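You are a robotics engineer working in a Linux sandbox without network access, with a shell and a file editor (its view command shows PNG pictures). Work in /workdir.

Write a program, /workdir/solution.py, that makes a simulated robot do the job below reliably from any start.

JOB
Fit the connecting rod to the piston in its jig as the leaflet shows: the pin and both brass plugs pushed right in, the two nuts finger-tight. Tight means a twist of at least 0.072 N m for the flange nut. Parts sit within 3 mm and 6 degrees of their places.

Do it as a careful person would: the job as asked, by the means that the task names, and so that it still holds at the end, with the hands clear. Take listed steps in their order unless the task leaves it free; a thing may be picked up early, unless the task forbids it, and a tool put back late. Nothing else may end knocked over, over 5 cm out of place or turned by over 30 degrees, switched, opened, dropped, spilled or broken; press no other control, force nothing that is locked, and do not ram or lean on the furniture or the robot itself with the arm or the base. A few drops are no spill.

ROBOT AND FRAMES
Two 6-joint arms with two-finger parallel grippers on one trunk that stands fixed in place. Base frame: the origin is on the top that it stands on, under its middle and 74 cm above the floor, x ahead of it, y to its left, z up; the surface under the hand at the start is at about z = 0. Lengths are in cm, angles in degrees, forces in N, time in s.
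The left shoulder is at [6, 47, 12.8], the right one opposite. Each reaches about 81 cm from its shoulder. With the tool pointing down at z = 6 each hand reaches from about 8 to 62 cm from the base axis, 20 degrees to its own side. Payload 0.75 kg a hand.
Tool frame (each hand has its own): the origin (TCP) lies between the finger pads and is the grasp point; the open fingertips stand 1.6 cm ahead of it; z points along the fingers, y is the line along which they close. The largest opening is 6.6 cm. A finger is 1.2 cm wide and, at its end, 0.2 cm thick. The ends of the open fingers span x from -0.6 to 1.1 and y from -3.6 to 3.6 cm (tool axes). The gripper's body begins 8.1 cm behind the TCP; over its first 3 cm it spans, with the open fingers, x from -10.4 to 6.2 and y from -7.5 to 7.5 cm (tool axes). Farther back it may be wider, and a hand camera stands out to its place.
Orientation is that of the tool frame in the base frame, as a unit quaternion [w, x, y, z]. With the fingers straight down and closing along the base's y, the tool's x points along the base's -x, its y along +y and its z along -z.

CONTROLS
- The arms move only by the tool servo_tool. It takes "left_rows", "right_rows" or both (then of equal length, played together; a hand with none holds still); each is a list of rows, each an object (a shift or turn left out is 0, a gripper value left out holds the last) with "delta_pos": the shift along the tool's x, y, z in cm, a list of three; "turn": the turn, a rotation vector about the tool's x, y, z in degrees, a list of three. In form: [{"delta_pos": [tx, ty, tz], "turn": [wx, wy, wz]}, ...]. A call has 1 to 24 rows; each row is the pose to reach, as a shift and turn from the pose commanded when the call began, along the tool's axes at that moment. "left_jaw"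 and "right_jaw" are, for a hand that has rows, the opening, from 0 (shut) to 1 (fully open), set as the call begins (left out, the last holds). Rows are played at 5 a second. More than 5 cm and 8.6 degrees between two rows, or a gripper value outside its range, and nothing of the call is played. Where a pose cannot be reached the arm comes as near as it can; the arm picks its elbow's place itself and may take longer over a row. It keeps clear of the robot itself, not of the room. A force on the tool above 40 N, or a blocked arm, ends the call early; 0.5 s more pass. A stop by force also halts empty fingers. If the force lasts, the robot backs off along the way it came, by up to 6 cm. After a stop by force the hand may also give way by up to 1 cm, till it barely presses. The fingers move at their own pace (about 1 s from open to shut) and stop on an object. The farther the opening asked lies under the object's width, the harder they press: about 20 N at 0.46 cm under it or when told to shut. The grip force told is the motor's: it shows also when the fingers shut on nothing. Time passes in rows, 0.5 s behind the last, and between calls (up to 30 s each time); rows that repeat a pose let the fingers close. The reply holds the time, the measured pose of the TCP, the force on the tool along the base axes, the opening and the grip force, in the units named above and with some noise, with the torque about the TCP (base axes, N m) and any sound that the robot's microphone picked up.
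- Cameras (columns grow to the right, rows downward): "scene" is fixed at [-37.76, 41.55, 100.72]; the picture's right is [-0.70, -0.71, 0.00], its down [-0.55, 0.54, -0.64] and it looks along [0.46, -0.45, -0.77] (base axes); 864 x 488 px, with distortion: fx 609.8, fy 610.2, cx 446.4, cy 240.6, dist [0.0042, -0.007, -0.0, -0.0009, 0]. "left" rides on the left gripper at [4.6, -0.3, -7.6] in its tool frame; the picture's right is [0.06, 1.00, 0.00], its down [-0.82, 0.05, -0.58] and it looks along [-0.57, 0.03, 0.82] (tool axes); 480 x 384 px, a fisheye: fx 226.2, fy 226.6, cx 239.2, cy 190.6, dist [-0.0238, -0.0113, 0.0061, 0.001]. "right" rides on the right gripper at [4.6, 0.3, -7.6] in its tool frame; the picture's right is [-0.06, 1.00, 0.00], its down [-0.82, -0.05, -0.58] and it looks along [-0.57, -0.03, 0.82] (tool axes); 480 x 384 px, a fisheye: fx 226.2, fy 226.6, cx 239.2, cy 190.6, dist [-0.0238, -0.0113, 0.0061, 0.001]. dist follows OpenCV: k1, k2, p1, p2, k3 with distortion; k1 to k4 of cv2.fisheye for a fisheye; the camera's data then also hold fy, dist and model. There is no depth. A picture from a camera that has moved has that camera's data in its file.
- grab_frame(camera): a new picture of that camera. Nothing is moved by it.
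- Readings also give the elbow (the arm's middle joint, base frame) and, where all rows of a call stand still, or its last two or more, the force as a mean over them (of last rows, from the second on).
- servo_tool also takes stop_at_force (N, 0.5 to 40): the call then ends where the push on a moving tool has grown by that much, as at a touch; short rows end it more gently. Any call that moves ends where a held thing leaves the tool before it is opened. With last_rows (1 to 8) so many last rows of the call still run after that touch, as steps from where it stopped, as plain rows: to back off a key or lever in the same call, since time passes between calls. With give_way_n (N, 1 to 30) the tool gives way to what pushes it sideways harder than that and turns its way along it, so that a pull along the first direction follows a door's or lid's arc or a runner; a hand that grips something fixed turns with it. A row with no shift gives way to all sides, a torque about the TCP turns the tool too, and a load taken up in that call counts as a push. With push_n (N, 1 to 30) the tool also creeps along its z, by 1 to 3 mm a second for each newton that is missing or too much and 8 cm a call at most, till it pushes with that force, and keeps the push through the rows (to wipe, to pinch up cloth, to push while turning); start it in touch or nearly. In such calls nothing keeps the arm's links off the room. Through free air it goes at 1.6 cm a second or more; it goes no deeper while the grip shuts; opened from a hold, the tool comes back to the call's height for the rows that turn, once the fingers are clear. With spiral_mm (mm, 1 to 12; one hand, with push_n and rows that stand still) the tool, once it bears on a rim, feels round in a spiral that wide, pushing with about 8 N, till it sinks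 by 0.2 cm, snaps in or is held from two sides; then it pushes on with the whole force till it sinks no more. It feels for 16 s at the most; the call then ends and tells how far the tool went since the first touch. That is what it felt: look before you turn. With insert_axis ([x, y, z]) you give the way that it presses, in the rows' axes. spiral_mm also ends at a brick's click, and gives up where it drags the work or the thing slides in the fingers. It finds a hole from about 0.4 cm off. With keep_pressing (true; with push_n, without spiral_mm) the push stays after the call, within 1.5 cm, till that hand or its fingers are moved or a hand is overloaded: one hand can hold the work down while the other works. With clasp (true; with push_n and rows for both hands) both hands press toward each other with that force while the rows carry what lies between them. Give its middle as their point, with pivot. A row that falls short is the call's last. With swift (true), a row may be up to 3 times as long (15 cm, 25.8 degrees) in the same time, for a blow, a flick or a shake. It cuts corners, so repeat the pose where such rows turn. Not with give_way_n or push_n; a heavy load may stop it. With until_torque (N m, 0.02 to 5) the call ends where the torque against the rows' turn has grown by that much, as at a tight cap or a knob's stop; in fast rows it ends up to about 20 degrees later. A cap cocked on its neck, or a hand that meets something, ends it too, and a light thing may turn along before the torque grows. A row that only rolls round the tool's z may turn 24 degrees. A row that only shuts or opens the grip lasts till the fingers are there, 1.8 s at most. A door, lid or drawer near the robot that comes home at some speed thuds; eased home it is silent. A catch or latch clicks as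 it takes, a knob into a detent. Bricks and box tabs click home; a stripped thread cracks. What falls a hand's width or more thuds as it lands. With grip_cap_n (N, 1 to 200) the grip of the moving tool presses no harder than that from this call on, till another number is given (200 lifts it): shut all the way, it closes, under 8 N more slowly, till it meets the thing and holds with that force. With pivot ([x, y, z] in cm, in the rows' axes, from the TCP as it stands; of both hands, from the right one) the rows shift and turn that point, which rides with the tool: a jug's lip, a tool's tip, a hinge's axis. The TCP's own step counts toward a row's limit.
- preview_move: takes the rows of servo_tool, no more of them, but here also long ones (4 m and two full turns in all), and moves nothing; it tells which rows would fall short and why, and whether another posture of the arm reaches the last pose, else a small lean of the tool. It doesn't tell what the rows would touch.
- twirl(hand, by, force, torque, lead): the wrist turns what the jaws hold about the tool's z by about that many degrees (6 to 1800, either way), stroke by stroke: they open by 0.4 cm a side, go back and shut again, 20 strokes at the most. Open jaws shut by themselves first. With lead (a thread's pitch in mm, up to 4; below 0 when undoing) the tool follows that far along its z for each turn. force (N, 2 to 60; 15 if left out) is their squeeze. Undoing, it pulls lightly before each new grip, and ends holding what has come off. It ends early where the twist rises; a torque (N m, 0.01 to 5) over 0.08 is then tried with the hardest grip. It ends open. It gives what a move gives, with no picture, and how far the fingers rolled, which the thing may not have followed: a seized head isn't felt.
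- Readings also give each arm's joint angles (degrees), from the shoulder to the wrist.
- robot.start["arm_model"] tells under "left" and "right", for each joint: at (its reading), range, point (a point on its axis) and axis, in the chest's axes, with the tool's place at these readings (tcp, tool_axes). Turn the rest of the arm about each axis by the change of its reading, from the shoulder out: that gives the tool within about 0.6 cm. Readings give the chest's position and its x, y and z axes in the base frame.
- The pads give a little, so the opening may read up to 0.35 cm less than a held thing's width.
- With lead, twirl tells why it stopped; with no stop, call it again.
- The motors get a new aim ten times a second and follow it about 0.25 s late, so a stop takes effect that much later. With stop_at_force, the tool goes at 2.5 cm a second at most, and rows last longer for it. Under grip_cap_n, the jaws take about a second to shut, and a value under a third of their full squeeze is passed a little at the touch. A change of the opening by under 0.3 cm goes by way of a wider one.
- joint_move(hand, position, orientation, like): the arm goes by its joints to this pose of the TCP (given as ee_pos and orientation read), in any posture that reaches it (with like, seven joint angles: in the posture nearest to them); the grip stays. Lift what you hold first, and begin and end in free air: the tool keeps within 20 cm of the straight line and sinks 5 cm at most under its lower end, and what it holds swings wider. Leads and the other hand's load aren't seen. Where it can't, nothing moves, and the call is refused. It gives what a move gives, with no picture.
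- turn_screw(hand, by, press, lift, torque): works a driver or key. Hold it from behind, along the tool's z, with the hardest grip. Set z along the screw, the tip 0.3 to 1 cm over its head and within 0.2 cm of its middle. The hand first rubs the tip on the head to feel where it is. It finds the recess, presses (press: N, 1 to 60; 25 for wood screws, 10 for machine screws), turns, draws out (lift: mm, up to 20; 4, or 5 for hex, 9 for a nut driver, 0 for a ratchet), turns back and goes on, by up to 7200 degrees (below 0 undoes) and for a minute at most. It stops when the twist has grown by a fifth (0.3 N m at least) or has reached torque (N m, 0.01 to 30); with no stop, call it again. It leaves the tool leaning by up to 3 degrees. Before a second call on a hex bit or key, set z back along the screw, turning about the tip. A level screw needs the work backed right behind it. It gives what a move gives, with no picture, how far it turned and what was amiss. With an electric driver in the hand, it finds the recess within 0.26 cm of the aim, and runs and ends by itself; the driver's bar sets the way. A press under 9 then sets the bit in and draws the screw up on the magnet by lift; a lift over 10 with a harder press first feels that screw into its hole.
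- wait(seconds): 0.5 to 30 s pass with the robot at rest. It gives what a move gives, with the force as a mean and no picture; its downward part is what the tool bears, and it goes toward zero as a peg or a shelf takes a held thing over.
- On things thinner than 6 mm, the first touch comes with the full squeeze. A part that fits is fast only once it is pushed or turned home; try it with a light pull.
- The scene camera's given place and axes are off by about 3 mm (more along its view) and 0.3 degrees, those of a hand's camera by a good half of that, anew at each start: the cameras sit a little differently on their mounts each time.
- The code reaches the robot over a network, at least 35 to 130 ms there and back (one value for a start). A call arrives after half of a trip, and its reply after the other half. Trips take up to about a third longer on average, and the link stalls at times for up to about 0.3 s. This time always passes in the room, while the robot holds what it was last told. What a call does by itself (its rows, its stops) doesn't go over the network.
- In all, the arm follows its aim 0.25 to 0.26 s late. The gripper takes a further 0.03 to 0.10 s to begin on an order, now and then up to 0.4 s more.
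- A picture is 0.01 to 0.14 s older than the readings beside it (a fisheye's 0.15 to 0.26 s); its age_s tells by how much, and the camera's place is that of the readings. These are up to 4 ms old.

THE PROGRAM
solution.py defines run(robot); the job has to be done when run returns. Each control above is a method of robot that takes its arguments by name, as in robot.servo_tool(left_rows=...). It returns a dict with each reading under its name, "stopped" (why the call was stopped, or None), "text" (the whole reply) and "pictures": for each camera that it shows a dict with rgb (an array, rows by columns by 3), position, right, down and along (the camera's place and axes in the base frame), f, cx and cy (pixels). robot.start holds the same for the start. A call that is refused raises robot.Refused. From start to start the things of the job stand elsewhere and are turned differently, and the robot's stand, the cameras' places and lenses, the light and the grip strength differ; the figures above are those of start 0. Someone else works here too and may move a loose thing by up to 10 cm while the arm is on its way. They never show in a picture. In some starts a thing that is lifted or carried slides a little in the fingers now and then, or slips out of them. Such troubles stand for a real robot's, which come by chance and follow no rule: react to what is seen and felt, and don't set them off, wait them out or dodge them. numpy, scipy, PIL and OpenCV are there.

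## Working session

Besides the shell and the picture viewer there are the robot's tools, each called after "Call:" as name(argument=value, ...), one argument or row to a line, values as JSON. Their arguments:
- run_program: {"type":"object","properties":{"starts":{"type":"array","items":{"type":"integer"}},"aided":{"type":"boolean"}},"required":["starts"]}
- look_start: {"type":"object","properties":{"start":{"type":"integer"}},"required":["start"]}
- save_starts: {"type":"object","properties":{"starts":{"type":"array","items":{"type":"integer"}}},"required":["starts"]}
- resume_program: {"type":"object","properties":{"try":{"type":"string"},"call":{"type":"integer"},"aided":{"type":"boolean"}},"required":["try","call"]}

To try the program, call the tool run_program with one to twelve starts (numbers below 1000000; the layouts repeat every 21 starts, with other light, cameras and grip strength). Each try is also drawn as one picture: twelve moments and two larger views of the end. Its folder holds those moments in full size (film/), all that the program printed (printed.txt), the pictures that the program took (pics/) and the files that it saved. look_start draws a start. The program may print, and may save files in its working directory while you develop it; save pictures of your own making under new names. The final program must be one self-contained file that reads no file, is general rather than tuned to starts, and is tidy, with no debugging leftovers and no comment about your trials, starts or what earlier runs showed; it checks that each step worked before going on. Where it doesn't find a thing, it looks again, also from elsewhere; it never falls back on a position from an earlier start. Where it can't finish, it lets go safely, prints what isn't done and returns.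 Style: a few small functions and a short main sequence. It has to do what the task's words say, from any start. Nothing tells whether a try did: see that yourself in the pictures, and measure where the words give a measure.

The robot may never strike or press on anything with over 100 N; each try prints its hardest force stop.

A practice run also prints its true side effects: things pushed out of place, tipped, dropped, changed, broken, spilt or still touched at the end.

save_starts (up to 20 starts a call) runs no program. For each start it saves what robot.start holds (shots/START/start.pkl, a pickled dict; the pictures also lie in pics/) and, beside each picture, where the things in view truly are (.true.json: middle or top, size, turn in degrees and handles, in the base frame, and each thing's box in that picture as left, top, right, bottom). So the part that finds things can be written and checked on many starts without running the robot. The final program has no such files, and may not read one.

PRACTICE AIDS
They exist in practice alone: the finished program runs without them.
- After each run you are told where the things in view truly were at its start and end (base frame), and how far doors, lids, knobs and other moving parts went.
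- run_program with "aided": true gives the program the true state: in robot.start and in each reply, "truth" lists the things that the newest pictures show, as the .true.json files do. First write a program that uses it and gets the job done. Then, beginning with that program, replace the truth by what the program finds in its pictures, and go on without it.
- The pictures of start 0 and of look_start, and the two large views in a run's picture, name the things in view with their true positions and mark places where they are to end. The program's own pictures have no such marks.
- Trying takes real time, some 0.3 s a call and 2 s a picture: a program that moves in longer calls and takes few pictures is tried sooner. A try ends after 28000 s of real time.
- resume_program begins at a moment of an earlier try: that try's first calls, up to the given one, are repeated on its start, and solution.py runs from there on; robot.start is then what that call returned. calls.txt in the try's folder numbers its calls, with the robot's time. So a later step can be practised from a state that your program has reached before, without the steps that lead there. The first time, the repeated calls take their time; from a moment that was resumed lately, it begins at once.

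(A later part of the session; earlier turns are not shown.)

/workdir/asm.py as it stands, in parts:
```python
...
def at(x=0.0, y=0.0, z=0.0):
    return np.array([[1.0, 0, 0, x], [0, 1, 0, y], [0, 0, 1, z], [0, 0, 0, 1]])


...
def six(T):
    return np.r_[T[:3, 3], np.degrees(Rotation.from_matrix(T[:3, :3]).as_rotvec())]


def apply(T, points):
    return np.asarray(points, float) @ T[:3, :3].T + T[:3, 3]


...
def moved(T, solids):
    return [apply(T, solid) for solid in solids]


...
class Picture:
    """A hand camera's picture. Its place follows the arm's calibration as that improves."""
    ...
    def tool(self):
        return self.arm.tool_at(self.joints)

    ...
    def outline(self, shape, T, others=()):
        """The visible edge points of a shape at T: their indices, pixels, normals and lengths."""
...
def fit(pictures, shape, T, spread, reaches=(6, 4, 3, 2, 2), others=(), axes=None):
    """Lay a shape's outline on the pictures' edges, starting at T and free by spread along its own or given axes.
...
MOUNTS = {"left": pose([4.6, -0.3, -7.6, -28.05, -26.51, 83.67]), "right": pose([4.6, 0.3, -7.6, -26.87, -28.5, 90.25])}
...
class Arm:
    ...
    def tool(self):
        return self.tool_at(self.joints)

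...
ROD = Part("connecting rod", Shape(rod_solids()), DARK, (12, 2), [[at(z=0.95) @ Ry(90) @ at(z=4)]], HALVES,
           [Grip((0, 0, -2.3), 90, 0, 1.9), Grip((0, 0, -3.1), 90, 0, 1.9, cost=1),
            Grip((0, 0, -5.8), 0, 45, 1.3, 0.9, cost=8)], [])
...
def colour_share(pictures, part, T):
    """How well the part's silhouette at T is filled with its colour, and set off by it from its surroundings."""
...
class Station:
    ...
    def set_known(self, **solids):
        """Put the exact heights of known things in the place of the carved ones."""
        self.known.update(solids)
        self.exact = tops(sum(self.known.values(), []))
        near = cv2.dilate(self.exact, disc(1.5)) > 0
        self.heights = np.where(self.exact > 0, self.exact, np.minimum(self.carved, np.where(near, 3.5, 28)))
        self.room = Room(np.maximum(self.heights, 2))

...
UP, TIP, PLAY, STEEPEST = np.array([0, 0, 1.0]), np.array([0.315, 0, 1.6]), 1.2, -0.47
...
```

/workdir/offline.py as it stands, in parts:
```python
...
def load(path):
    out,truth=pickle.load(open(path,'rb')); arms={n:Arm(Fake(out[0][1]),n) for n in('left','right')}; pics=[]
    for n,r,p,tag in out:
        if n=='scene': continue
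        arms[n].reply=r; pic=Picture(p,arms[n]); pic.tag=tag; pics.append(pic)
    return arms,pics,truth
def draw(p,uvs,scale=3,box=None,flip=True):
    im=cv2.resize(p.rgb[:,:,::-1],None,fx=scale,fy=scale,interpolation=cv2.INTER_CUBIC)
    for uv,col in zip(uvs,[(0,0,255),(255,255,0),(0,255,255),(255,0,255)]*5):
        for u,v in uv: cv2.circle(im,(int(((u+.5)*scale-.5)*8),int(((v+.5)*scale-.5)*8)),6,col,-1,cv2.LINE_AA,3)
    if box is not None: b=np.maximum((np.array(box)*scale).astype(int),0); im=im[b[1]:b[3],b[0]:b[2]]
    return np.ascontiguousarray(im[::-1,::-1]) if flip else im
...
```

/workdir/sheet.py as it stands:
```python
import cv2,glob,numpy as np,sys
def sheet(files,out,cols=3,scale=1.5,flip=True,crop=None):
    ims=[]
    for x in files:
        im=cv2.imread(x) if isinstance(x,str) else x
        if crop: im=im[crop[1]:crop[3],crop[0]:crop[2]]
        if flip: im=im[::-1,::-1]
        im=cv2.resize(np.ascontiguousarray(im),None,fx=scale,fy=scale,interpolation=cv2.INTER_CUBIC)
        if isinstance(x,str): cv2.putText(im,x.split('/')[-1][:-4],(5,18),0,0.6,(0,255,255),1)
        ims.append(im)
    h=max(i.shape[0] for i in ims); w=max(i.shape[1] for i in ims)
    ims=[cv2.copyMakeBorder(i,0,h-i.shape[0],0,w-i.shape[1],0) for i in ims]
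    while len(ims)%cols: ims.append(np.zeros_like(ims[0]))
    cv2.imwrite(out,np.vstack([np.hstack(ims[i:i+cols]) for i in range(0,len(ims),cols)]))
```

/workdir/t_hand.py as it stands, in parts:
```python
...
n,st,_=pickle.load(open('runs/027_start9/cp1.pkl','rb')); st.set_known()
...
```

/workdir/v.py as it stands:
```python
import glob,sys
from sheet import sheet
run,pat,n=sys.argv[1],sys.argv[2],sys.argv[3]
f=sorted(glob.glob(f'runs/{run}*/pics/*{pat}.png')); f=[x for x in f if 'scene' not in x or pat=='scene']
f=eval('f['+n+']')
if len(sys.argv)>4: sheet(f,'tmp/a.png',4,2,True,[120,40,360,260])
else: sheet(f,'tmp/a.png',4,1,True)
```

```bash
cd /workdir; sed -n '1,/data.append/p' t_hand.py > t_hand2.py; cat >> t_hand2.py <<'EOF'
ims=[]
for k,p,T,J in data:
    if k in truth:
        oth=moved(T,sh.solids)+st.known[ROD.name]
        print(k,T[:3,3],apply(J@inv(st.jig),p.tool[:3,3])-p.tool[:3,3],six(inv(st.jig)@J))
        for sp in ([.1,.1,.1,.1,.1,.2],[.3,.3,.3,.5,.5,.5],[1,1,1,2,2,2]):
            J2,s,inf=fit([p],JIG,st.jig,sp,(6,4,3,2,2,2),oth); m=apply(st.jig,(2.9*np.sign(st.jig[1,0]),0,7.2)); print('   ',round(s,2),apply(J2@inv(st.jig),m)-m,six(inv(st.jig)@J2)[3:],np.sqrt(np.diag(inv(inf))))
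        if k in(132,208): ims.append(draw(p,[p.outline(JIG,J,oth)[1]],2))
cv2.imwrite('tmp/a.png',np.hstack(ims))
EOF
python t_hand2.py
```

```text
132 [16.73  5.99  6.98] [ 0.26 -0.12 -0.14] [-0.12 -0.27 -0.14  0.03 -0.02  0.06]
    0.58 [0.4  0.17 0.17] [-0.03  0.04  0.19] [0.02 0.01 0.01 0.11 0.21 0.16]
    0.61 [0.39 0.24 0.17] [-0.1   0.38  0.39] [0.02 0.01 0.01 0.11 0.19 0.14]
    0.61 [0.38 0.25 0.17] [-0.13  0.44  0.47] [0.02 0.01 0.01 0.11 0.19 0.15]
140 [16.64  5.44  6.9 ] [ 0.28 -0.09 -0.11] [-0.08 -0.3  -0.11  0.04 -0.01  0.19]
    0.58 [0.41 0.19 0.16] [-0.03  0.02  0.18] [0.02 0.01 0.01 0.11 0.22 0.16]
    0.6 [0.36 0.24 0.16] [-0.31  0.19  0.55] [0.02 0.01 0.01 0.11 0.19 0.14]
    0.6 [0.34 0.26 0.16] [-0.43  0.3   0.72] [0.02 0.01 0.01 0.11 0.19 0.14]
146 [16.9   5.62  6.72] [ 0.19 -0.01  0.05] [-0.01 -0.2   0.05 -0.01  0.01  0.07]
    0.56 [0.35 0.15 0.22] [-0.02  0.04  0.1 ] [0.02 0.01 0.02 0.16 0.23 0.2 ]
    0.59 [0.32 0.23 0.22] [-0.19  0.57  0.34] [0.02 0.01 0.01 0.15 0.2  0.16]
    0.54 [0.22 0.2  0.21] [-0.92  0.48  0.82] [0.02 0.01 0.02 0.14 0.22 0.16]
154 [16.98  5.48  6.68] [ 0.14 -0.1  -0.08] [-0.1  -0.15 -0.08 -0.   -0.    0.09]
    0.55 [0.3  0.1  0.24] [-0.02  0.02  0.07] [0.02 0.01 0.02 0.14 0.24 0.18]
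    0.58 [0.26 0.14 0.25] [-0.26  0.33  0.37] [0.02 0.01 0.01 0.14 0.21 0.17]
    0.57 [0.23 0.11 0.25] [-0.47  0.1   0.84] [0.02 0.01 0.02 0.14 0.22 0.16]
161 [16.88  5.59  6.53] [0.01 0.08 0.21] [ 0.08 -0.02  0.21  0.01  0.01  0.09]
    0.57 [0.29 0.1  0.22] [-0.01  0.02  0.12] [0.02 0.01 0.02 0.14 0.23 0.17]
    0.57 [0.26 0.11 0.23] [-0.2   0.16  0.48] [0.02 0.01 0.02 0.14 0.22 0.16]
    0.56 [0.21 0.09 0.22] [-0.51  0.02  0.81] [0.02 0.01 0.02 0.14 0.22 0.16]
168 [16.76  5.36  6.78] [0.25 0.07 0.21] [ 0.07 -0.27  0.21 -0.04  0.01  0.14]
    0.59 [0.27 0.08 0.21] [-0.01  0.01  0.1 ] [0.01 0.01 0.02 0.14 0.22 0.17]
    0.61 [0.25 0.09 0.22] [-0.2   0.15  0.41] [0.01 0.01 0.02 0.13 0.21 0.16]
    0.61 [0.23 0.09 0.22] [-0.34  0.15  0.64] [0.01 0.01 0.02 0.14 0.21 0.16]
208 [16.59  6.09  7.32] [0.35 0.1  0.24] [ 0.1  -0.37  0.24 -0.02  0.    0.1 ]
    0.57 [0.36 0.1  0.24] [-0.01  0.    0.09] [0.02 0.01 0.02 0.14 0.25 0.18]
    0.59 [0.34 0.14 0.25] [-0.17  0.2   0.33] [0.02 0.01 0.02 0.13 0.24 0.17]
    0.59 [0.32 0.17 0.24] [-0.28  0.43  0.45] [0.02 0.01 0.02 0.13 0.24 0.16]
```

View /workdir/tmp/a.png

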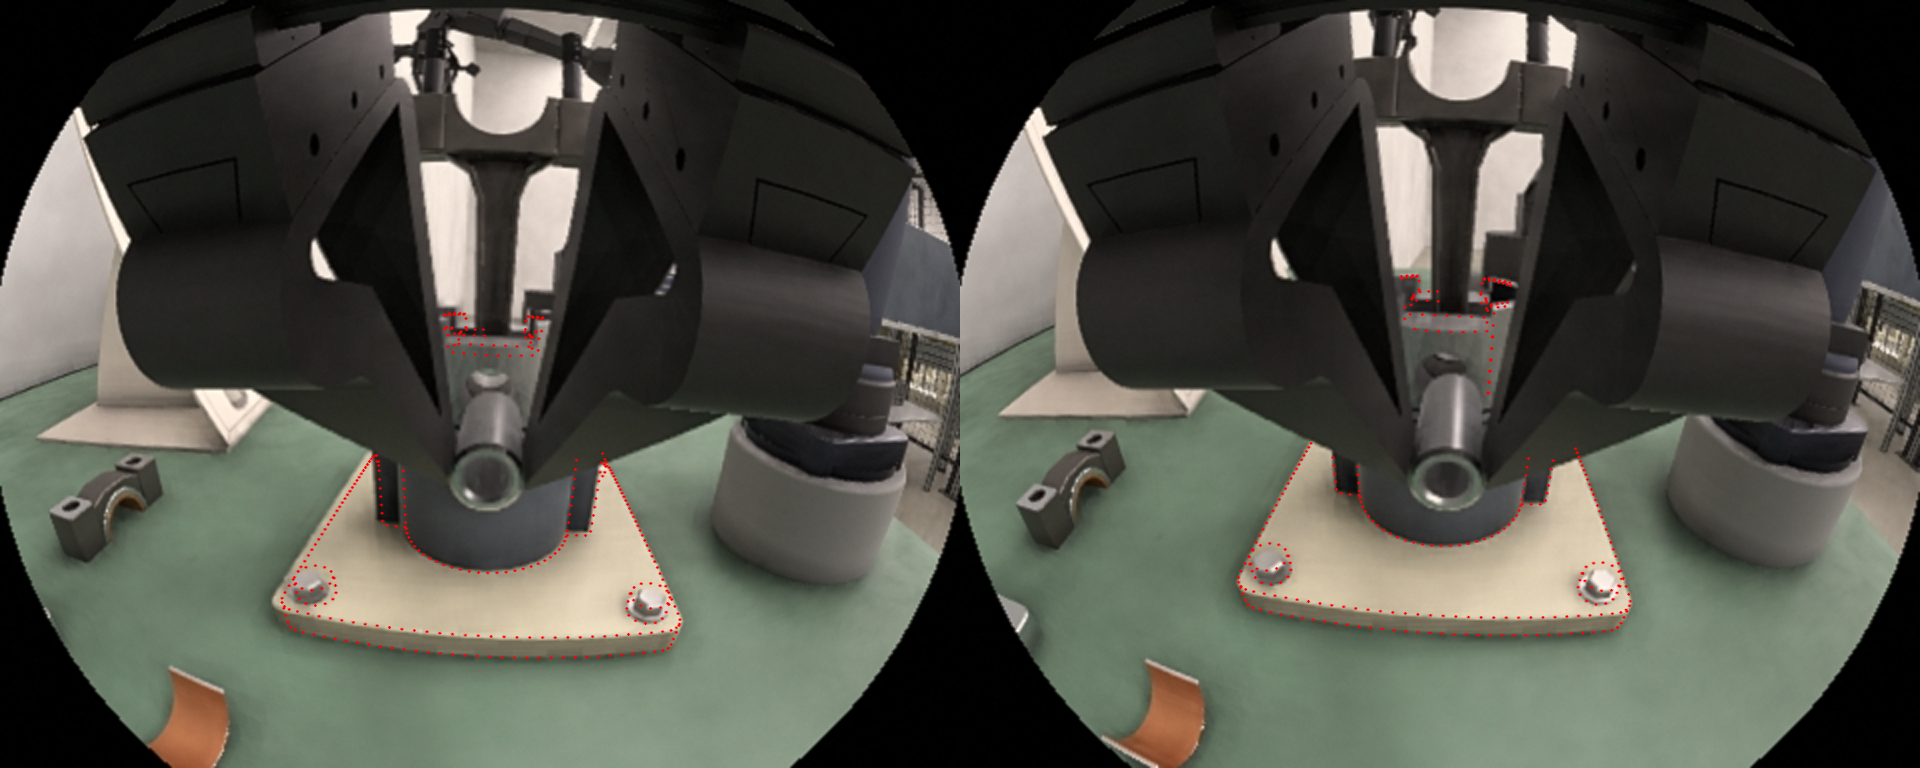

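```bash
cd /workdir; python - <<'EOF'
from sheet import sheet
f=[f'runs/027_start9/pics/{k}_left.png' for k in (132,146,208,235,255,267)]
sheet(f,'tmp/a.png',3,4,True,[160,100,320,250])
EOF
grep -n "piston" runs/027_start9/printed.txt | head -5
```

```text
(no output)
```

View /workdir/tmp/a.png

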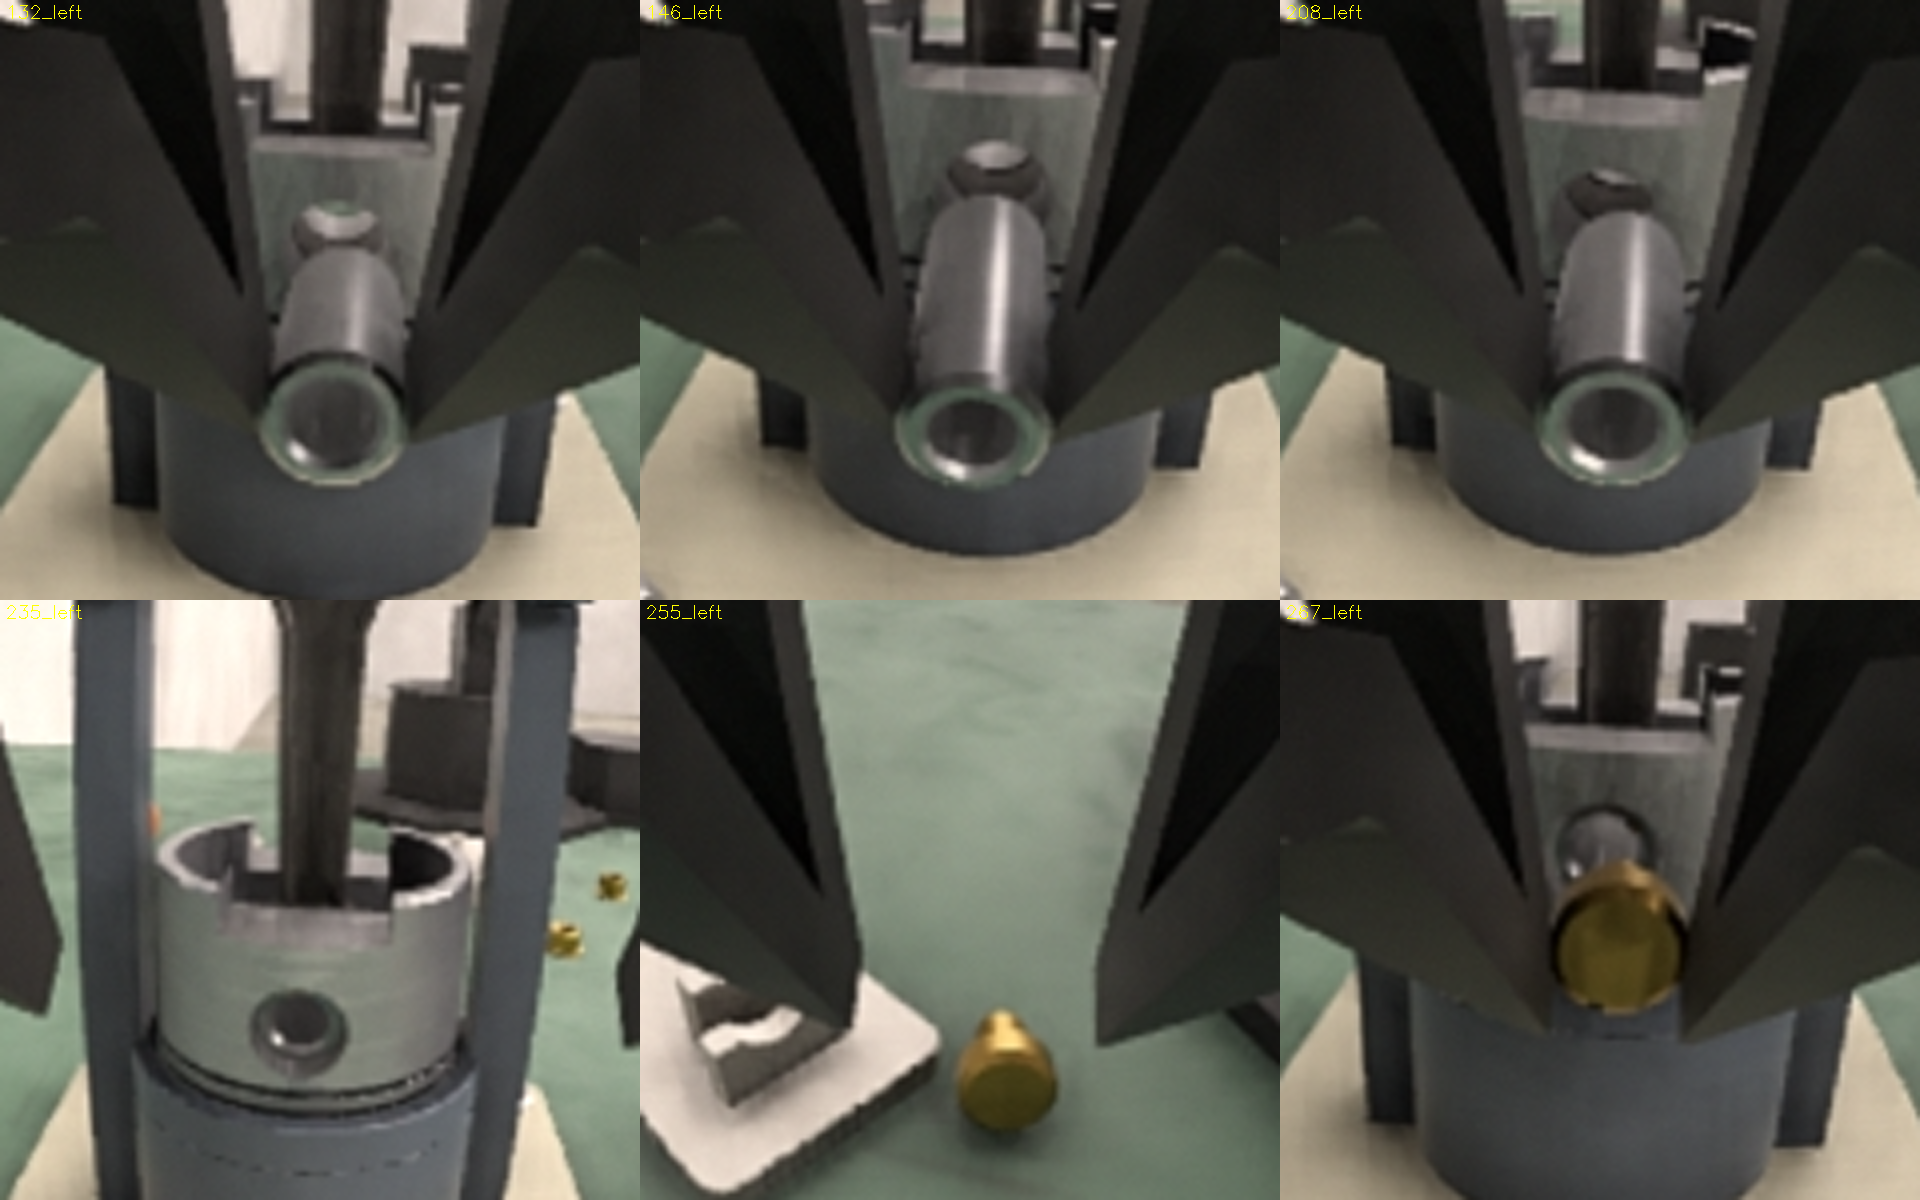

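```bash
cd /workdir; F="sighting|route [0-9]+ 0.0 0.0|spot pin [0-9.]+ 0\.[01][0-9]? 0 |look for|stops so far: [0-9]+, the hardest at [0-9]+ N'\]|settle|holder|advance"; grep -vE "$F" runs/027_start6/log.txt | cut -c1-210 | sed -n 1,60p; echo; grep -vE "$F" runs/027_start3/log.txt | cut -c1-210 | sed -n 10,50p
```

```text
[35 52s] cal [array([ 1.14, -0.01,  0.45, -5.51, -2.2 , -1.54,  0.03,  0.2 ,  0.08, -0.09, -0.56,  0.1 ]), array([ 0.02,  0.37,  0.14, -1.27, -0.14,  2.87, -0.03, -0.2 ,  0.  ,  0.02, -0.41,  0.  ])] [16.27 -0.
[35 52s] CHECKPOINT 0 cpu 16.89
[35 52s] === STEP connecting rod
[35 52s] views left [0. 0.]
[40 73s] examine connecting rod 0.32 [ 0.09 -0.05  0.03 -0.19  0.23 -0.4 ] TRUE [([31.9, 16.9, 9.0], -61.0, 0)]
[40 73s] choose connecting rod direct 0.03 seat 0.0 detour -9.97 None
[43 81s] last look connecting rod 0.41 [-0.08 -0.01  0.02] [ 0.34 -0.51  0.21] TRUE [([31.9, 16.9, 9.0], -61.0, 0)]
[50 94s] gripped connecting rod 0.01 1.88 [ 0.11 -0.   -0.   -0.01 -0.04  0.02]
[52 96s] in hand connecting rod 0.23 1.88 [-0.08  0.01 -0.01 -0.28 -0.56  0.07] TRUE [([31.5, 17.4, 11.9], -61.0, 2)] prior [31.55 17.29 11.88]
[55 101s] in hand connecting rod 0.18 1.88 [ 0.34  0.02  0.13  0.15 -1.3   0.03] TRUE [([16.5, 0.1, 16.5], -90.0, 1)] prior [16.52  0.1  16.86]
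[55 101s] jig offset 0.69 [ 0.03 -0.    0.  ]
[63 116s] inserted connecting rod 1.19 (0, 0)
[65 117s] in hand connecting rod 0.22 1.88 [-0.24 -0.02  0.19  0.01 -1.98  0.18] TRUE [([15.6, 0.5, 16.1], -90.0, 6)] prior [16.09  0.45 16.37]
[65 117s] jig offset 0.69 [ 0.01 -0.01 -0.03]
[74 135s] inserted connecting rod 0.06 (0, 0)
[76 138s] views left [0. 0.]
[81 150s] examine connecting rod 0.35 [-0.01  0.02  0.09 -0.48 -0.67  0.11] TRUE [([16.0, 0.0, 13.3], -90.0, 0)]
[81 150s] CHECKPOINT 1 cpu 19.78
[81 150s] === STEP pin
[81 150s] views left [13.91  8.92 15.95]
[87 170s] route 37 54.77 0.3
[90 181s] views left [0. 0. 0.]
[90 181s] route 32 54.77 0.3
[97 201s] spot pin 0.4 0.33 0 [  2.24  17.31   0.82   0.04   0.06 -51.7 ]
[97 201s] choose pin direct 0.08 seat 0.08 detour -10.0 None
[100 214s] last look pin 0.4 [ 0.08 -0.   -0.01] [ 0.15  0.11 -0.76] TRUE [([1.8, 17.4, 0.8], 129.0, 119)]
[106 225s] gripped pin 0.0 1.48 [ 0.13 -0.06 -0.05  0.26  0.25  0.03]
[108 227s] in hand pin 0.25 1.48 [ 0.11  0.   -0.2   0.01  0.51  0.03] TRUE [([2.2, 18.0, 4.6], 128.0, 117)] prior [ 2.45 18.2   4.56]
[109 227s] !! REFUSED row 3 steps farther than a row can; nothing moved
[109 227s] TROUBLE pin row 3 steps farther than a row can; nothing moved
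[109 227s] route 32 1.68 0.03
[113 239s] in hand pin 0.21 1.48 [ 0.05 -0.01 -0.07  0.03 -0.18  0.11] TRUE [([32.1, 3.3, 1.6], 31.0, 119)] prior [32.32  3.33  1.89]
[119 250s] inserted pin 0.31 (0, 0)
[121 253s] views left [0. 0. 0.]
[121 253s] route 41 5.48 0.3
[128 274s] spot pin 0.41 0.28 0 [32.09  2.01  0.95  0.    0.   34.96]
[128 274s] choose pin direct 0.08 seat 0.08 detour -10.0 None
[130 277s] last look pin 0.22 [-0.07  0.    0.07] [ 0.04 -0.04 -0.74] TRUE [([31.8, 2.5, 0.8], 35.0, 135)]
[136 288s] gripped pin 0.0 1.49 [ 0.   -0.09 -0.05  0.15  0.3  -0.09]
[138 290s] in hand pin 0.21 1.49 [ 0.2   0.01 -0.32  0.07  0.48  0.25] TRUE [([31.2, 2.9, 3.6], 33.0, 137)] prior [31.22  2.74  3.74]
[141 296s] in hand pin 0.23 1.49 [ 0.11 -0.01 -0.2   0.01  0.66  0.02] TRUE [([16.0, 5.9, 6.3], 90.0, 135)] prior [16.2   6.32  6.5 ]
[141 296s] jig offset 0.54 [0.14 0.15 0.01]
[149 313s] inserted pin 2.96 (0, 0)
[151 315s] in hand pin 0.25 1.49 [ -0.41   0.    -0.26   0.05 -21.09   0.16] TRUE [([16.2, 5.3, 6.5], 90.0, 133)] prior [16.26  5.74  6.32]
[151 315s] jig offset 0.54 [0.23 0.17 0.  ]
[155 323s] inserted pin 2.69 (0, 0)
[157 325s] in hand pin 0.24 1.49 [ 0.21 -0.   -0.05  0.01  7.41  0.02] TRUE [([16.2, 4.9, 6.6], 89.0, 134)] prior [16.28  5.23  7.16]
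[157 325s] jig offset 0.59 [0.09 0.09 0.06]
[162 335s] inserted pin 2.93 (0.1, 0)
[164 337s] in hand pin 0.31 1.49 [-0.07 -0.   -0.28 -0.01 -9.05 -0.13] TRUE [([16.0, 5.4, 6.2], 90.0, 133)] prior [16.16  5.8   6.28]
[164 337s] jig offset 0.56 [0.1  0.13 0.04]
[168 346s] !! servo_tool ['stops so far: 1, the hardest at 50 N', 'stopped in row 4 (left hand): the force on the tool passed its limit at 50 N (the readings are from after the stop); the commanded pose is now 
[168 346s] inserted pin 3.56 (-0.1, 0)
[170 347s] in hand pin 0.3 1.49 [ 0.09  0.   -0.13  0.    0.96 -0.03] TRUE [([16.0, 5.3, 6.8], 89.0, 135)] prior [16.12  5.81  7.33]
[170 347s] jig offset 0.58 [0.06 0.08 0.05]
[172 351s] inserted pin 3.43 (0, 0.1)
[174 352s] in hand pin 0.29 1.49 [ 0.   -0.   -0.01 -0.02  0.25 -0.21] TRUE [([16.0, 5.0, 6.7], 90.0, 135)] prior [16.05  5.64  7.24]
[174 352s] jig offset 0.61 [0.07 0.1  0.03]
[177 359s] !! servo_tool ['stops so far: 2, the hardest at 50 N', 'stopped in row 5 (left hand): the force on the tool passed its limit at 44 N (the readings are from after the stop); the commanded pose is now 
[177 359s] inserted pin 3.49 (0, -0.1)

[54 97s] in hand connecting rod 0.21 1.91 [ 0.01  0.   -0.01  0.29 -0.01 -0.02] TRUE [([16.0, -0.1, 17.2], -90.0, 1)] prior [16.04 -0.06 17.34]
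[54 97s] jig offset 0.71 [-0.02  0.01 -0.01]
[67 119s] inserted connecting rod 0.11 (0, 0)
[69 122s] views left [0. 0.]
[74 134s] examine connecting rod 0.36 [ 0.06  0.01  0.12 -0.61 -0.7   0.11] TRUE [([16.0, 0.0, 13.3], -90.0, 0)]
[74 134s] CHECKPOINT 1 cpu 19.1
[74 134s] === STEP pin
[74 134s] views left [0.   2.15 1.67]
[82 156s] spot pin 0.43 0.46 0 [ 5.57 24.68  1.12 -0.09  0.11 92.28]
[82 156s] choose pin direct 18.95 seat 0.43 detour 8.53 None
[84 164s] route 29 50.39 4.48
[87 172s] last look pin 0.35 [-0.73  0.16 -0.02] [-0.01 -0.07  0.84] TRUE [([5.6, 24.6, 0.8], -88.0, 23)]
[95 185s] gripped pin 0.07 1.46 [ 0.88  0.09 -0.    0.03  0.93  0.15]
[97 187s] in hand pin 0.23 1.46 [ 0.02  0.01 -0.08 -0.01 -1.06 -0.03] TRUE [([5.7, 24.0, 1.9], -88.0, 20)] prior [ 4.94 23.92  2.15]
[97 187s] route 19 5.48 0.3
[100 193s] in hand pin 0.18 1.46 [ 0.13  0.   -0.19 -0.02  0.43 -0.04] TRUE [([16.4, -6.3, 6.9], -91.0, 21)] prior [16.15 -6.07  7.11]
[100 193s] jig offset 0.23 [-0.05 -0.16  0.11]
[105 204s] inserted pin 2.46 (0, 0)
[107 205s] in hand pin 0.22 1.46 [ -0.08  -0.01  -0.29  -0.02 -19.4   -0.03] TRUE [([16.1, -5.7, 6.8], -90.0, 30)] prior [15.89 -5.52  6.82]
[107 205s] jig offset 0.24 [-0.07 -0.24  0.01]
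[112 216s] inserted pin 2.4 (0, 0)
[114 217s] in hand pin 0.22 1.47 [  0.06  -0.    -0.15  -0.02 -12.57  -0.14] TRUE [([16.2, -5.8, 6.5], -90.0, 26)] prior [16.07 -5.57  6.73]
[114 217s] jig offset 0.31 [-0.12  0.03  0.13]
[122 235s] inserted pin 2.51 (0.1, 0)
[124 236s] in hand pin 0.22 1.47 [ 0.02 -0.   -0.04  0.   -0.39  0.01] TRUE [([15.9, -5.1, 6.3], -90.0, 21)] prior [15.86 -4.89  6.7 ]
[124 236s] jig offset 0.35 [-0.13  0.03  0.02]
[125 238s] !! servo_tool ['stops so far: 1, the hardest at 52 N', 'stopped in row 2 (right hand): the force on the tool passed its limit at 52 N (the readings are from after the stop); the commanded pose is now
[126 239s] !! servo_tool ['stops so far: 2, the hardest at 52 N', 'stopped in row 3 (right hand): the force on the tool passed its limit at 46 N (the readings are from after the stop); the commanded pose is now
[127 240s] !! servo_tool ['stops so far: 3, the hardest at 52 N', 'stopped in row 3 (right hand): the force on the tool passed its limit at 52 N (the readings are from after the stop); the commanded pose is now
[128 241s] !! servo_tool ['stops so far: 4, the hardest at 52 N', 'stopped in row 3 (right hand): the force on the tool passed its limit at 49 N (the readings are from after the stop); the commanded pose is now
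[129 242s] !! servo_tool ['stops so far: 5, the hardest at 52 N', 'stopped in row 3 (right hand): the force on the tool passed its limit at 50 N (the readings are from after the stop); the commanded pose is now
[130 243s] !! servo_tool ['stops so far: 6, the hardest at 52 N', 'stopped in row 3 (right hand): the force on the tool passed its limit at 47 N (the readings are from after the stop); the commanded pose is now
[131 244s] inserted pin 2.47 (-0.1, 0)
[133 246s] in hand pin 0.22 1.47 [ 0.05  0.   -0.03  0.   -1.43  0.  ] TRUE [([15.9, -5.2, 6.3], -90.0, 22)] prior [15.74 -5.    6.66]
[133 246s] jig offset 0.34 [-0.15 -0.01  0.02]
[134 247s] !! servo_tool ['stops so far: 7, the hardest at 52 N', 'stopped in row 2 (right hand): the force on the tool passed its limit at 44 N (the readings are from after the stop); the commanded pose is now
[135 248s] !! servo_tool ['stops so far: 8, the hardest at 60 N', 'stopped in row 3 (right hand): the force on the tool passed its limit at 60 N (the readings are from after the stop); the commanded pose is now
[136 249s] !! servo_tool ['stops so far: 9, the hardest at 60 N', 'stopped in row 3 (right hand): the force on the tool passed its limit at 55 N (the readings are from after the stop); the commanded pose is now
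[137 250s] !! servo_tool ['stops so far: 10, the hardest at 65 N', 'stopped in row 3 (right hand): the force on the tool passed its limit at 65 N (the readings are from after the stop); the commanded pose is no
[138 251s] !! servo_tool ['stops so far: 11, the hardest at 65 N', 'stopped in row 3 (right hand): the force on the tool passed its limit at 52 N (the readings are from after the stop); the commanded pose is no
[139 252s] !! servo_tool ['stops so far: 12, the hardest at 65 N', 'stopped in row 3 (right hand): the force on the tool passed its limit at 56 N (the readings are from after the stop); the commanded pose is no
```

```bash
cd /workdir; grep -E "^\[(8[2-9]|9[0-7]) " runs/027_start3/log.txt | cut -c1-200; grep -E "cal " runs/027_start3/log.txt;  ls runs/027_start3/pics | grep png | tr '\n' ' ' | cut -c280-620; python - <<'EOF'
import pickle
for t in pickle.load(open('/workdir/truth.pkl','rb'))[3]:
    if 'pin' in t['name']: print(t)
EOF
python v.py 027_start3 "" 24:32
```

```text
[82 156s] spot pin 0.43 0.46 0 [ 5.57 24.68  1.12 -0.09  0.11 92.28]
[82 156s] look for pin [ 37.25 -54.     0.  ]
[82 156s] look for pin [21.75 14.75  0.  ]
[82 156s] look for pin [18.  19.5  0. ]
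[82 156s] choose pin direct 18.95 seat 0.43 detour 8.53 None
[82 156s] route 28 0.0 0.0
[84 164s] route 29 50.39 4.48
[87 172s] last look pin 0.35 [-0.73  0.16 -0.02] [-0.01 -0.07  0.84] TRUE [([5.6, 24.6, 0.8], -88.0, 23)]
[88 175s] settle [-0.58  0.22  0.38] [-0.88 -0.58  0.57]
[89 177s] settle [-0.02  0.07  0.06] [ 0.23 -0.09 -0.17]
[90 179s] advance 1 [-0.08  0.94 -1.04] [0.4, -5.8, 0.3]
[91 180s] advance 2.11 [-0.06  0.15 -0.57] [0.6, -6.5, 2.0]
[92 182s] advance 2.65 [-0.04 -0.38 -0.56] [0.4, -5.7, 5.5]
[93 183s] advance 2.83 [-0.05 -0.52 -0.55] [0.3, -7.2, 3.9]
[94 184s] advance 2.91 [-0.05 -0.54 -0.55] [0.3, -8.1, 5.7]
[95 185s] gripped pin 0.07 1.46 [ 0.88  0.09 -0.    0.03  0.93  0.15]
[97 187s] in hand pin 0.23 1.46 [ 0.02  0.01 -0.08 -0.01 -1.06 -0.03] TRUE [([5.7, 24.0, 1.9], -88.0, 20)] prior [ 4.94 23.92  2.15]
[97 187s] route 19 5.48 0.3
[35 53s] cal [array([ 0.63,  0.05,  0.11,  0.09,  1.73,  0.04,  0.03,  0.03,  0.  , -0.09, -0.25,  0.06]), array([ 0.56,  0.06, -1.07,  1.64, -0.52,  0.35, -0.03, -0.03, -0.33,  0.4 ,  0.37,  0.05])] [15.89  0.19  0.    0.    0.   90.61]
png 054_left.png 064_left.png 067_left.png 090_left.png 092_left.png 096_left.png 100_left.png 102_left.png 109_right.png 120_right.png 124_right.png 132_right.png 140_right.png 151_right.png 161_right.png 172_right.png 
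{'name': 'gudgeon pin', 'centre': [5.6, 24.6, 0.8], 'size': [4.0, 1.6, 1.6], 'yaw': -88.0, 'tilt': 23, 'foot_top_z': [-0.2, 1.8]}
{'name': 'pin plug', 'centre': [1.5, 17.6, 0.7], 'size': [2.0, 1.6, 1.6], 'yaw': 107.0, 'tilt': 20, 'foot_top_z': [-0.5, 1.8]}
{'name': 'pin plug', 'centre': [3.5, 34.0, 0.7], 'size': [2.0, 1.6, 1.6], 'yaw': -147.0, 'tilt': 20, 'foot_top_z': [-0.5, 1.8]}
{'name': 'pin holder', 'centre': [9.6, 24.7, 1.1], 'size': [17.6, 4.8, 2.2], 'yaw': -87.0, 'tilt': 0, 'foot_top_z': [0.0, 2.2], 'box': [382, -29, 449, 27]}
```

View /workdir/tmp/a.png

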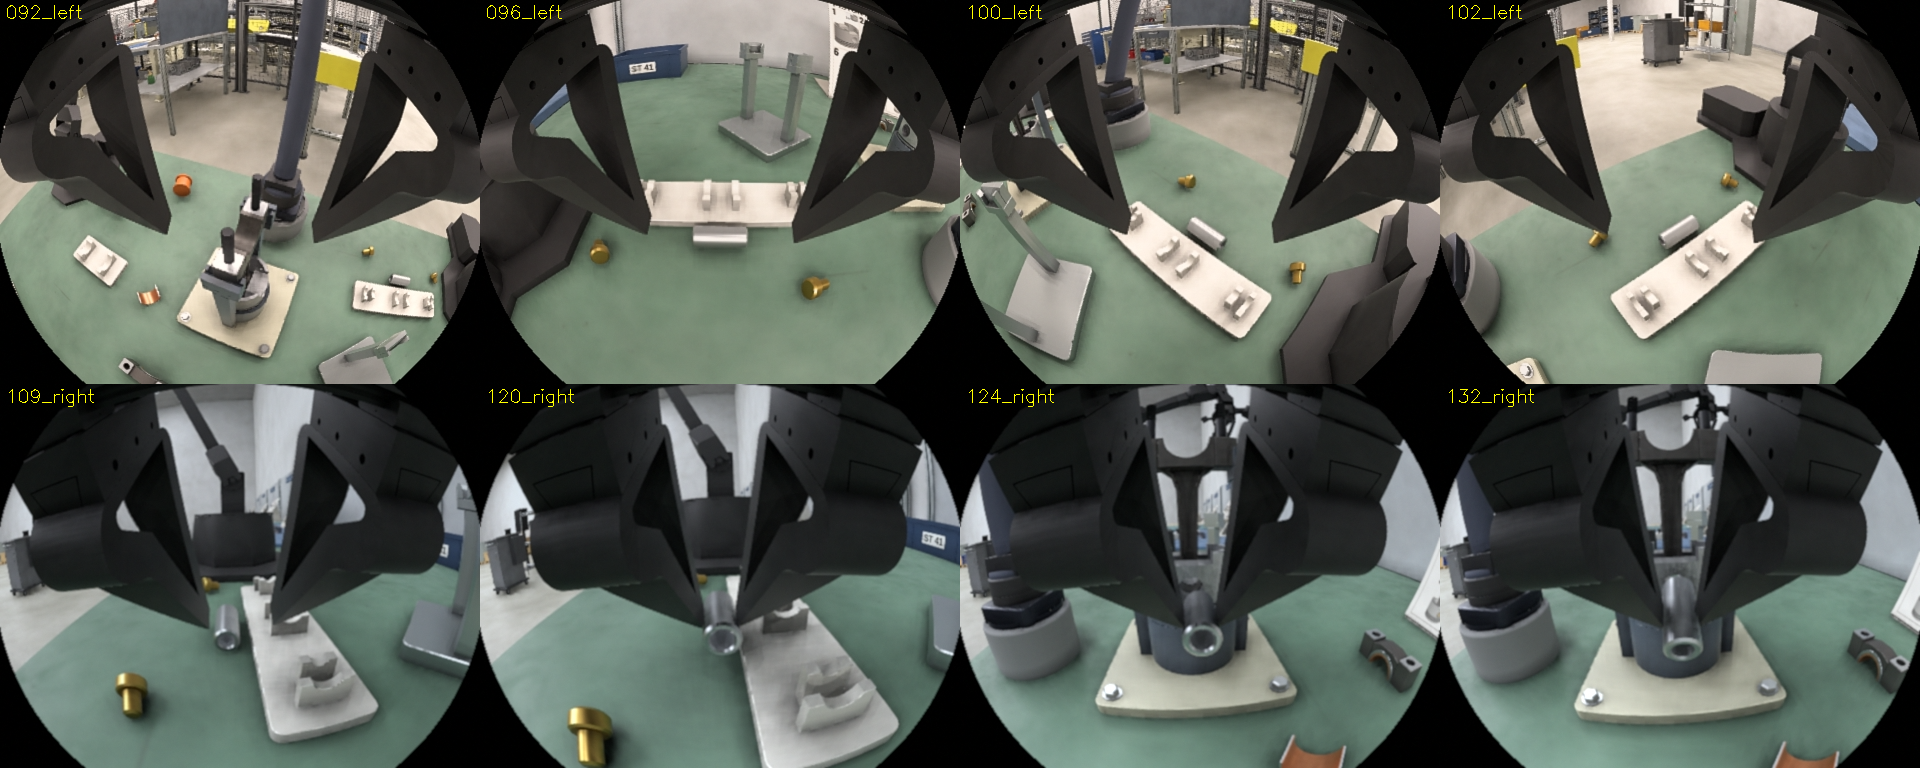

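```bash
cd /workdir; ls runs/027_start6/pics | grep png | tr '\n' ' ' | cut -c200-420; cat > t_hand3.py <<'EOF'
from offline import *
n,st,_=pickle.load(open('runs/027_start6/cp0.pkl','rb')); st.set_known()
arm=st.arms[0]
def pic(k,gap):
    f=f'runs/027_start6/pics/{k:03d}_left'
    d=json.load(open(f+'.json')); d['rgb']=cv2.imread(f+'.png')[:,:,::-1].copy(); C=np.eye(4); C[:3]=np.array([d['right'],d['down'],d['along'],d['position']]).T
    T=C@inv(MOUNTS['left']); x,y,z,w=Rotation.from_matrix(T[:3,:3]).as_quat()
    arm.reply={'left_orientation':[w,x,y,z],'left_ee_pos':T[:3,3],'left_gripper_width':gap}; return Picture(d,arm)
ks=sorted(int(f.split('/')[-1][:3]) for f in glob.glob('runs/027_start6/pics/*left.png'))
ks=[k for k in ks if 60<k<85][:3]; ims=[]
for k in ks:
    p=pic(k,1.88); hold=inv(ROD.grips[0].pose)
    for dx in (-.4,-.2,0,.2,.4):
        T,s,inf=fit([p],ROD.shape,p.tool@at(dx)@hold,[.15,.02,.15,.3,6,.5],(4,3,2,2),axes=p.tool)
        print(k,dx,round(s,3),six(at(*-TIP)@inv(p.tool)@T@inv(hold)@at(*TIP)),round(colour_share([p],ROD,T),2))
        if dx==0: ims.append(draw(p,[p.outline(ROD.shape,T)[1]],2.5,[120,0,360,384]))
cv2.imwrite('tmp/a.png',np.hstack(ims))
EOF
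python t_hand3.py
```

```text
g 036_right.png 038_right.png 041_right.png 043_right.png 047_left.png 050_left.png 054_left.png 065_left.png 069_left.png 081_left.png 099_left.png 101_left.png 106_left.png 109_left.png 113_left.png 117_left.png 119_lef
65 -0.4 0.33 [-0.38 -0.01  0.11  0.01  1.6   0.32] 0.19
65 -0.2 0.392 [-0.1   0.   -0.01 -0.04  0.46  0.18] 0.22
65 0 0.486 [ 0.03  0.01 -0.01 -0.28 -0.6   0.08] 0.22
65 0.2 0.486 [ 0.13  0.01 -0.11  0.14 -0.81  0.05] 0.23
65 0.4 0.413 [ 0.49  0.01  0.04 -0.11  1.35  0.04] 0.23
69 -0.4 0.278 [-0.42  0.    0.13  0.24 -0.19 -0.81] 0.17
69 -0.2 0.338 [-0.04 -0.    0.13  0.36  2.98 -0.52] 0.2
69 0 0.328 [ 0.05  0.01  0.    0.23  1.52 -0.12] 0.2
69 0.2 0.359 [ 0.14 -0.01  0.08  0.15 -0.23 -0.7 ] 0.21
69 0.4 0.381 [ 0.42 -0.01 -0.04  0.14  0.57 -0.44] 0.21
81 -0.4 0.212 [-0.33  0.01  0.07  0.    1.52  0.46] 0.17
81 -0.2 0.234 [-0.11  0.    0.15 -0.07  1.25  0.23] 0.19
81 0 0.288 [ 0.01  0.01  0.09 -0.07  0.12  0.53] 0.2
81 0.2 0.293 [ 0.21  0.    0.1  -0.2   0.54  0.14] 0.23
81 0.4 0.361 [ 0.28  0.    0.23  0.08 -0.15  0.2 ] 0.23
```

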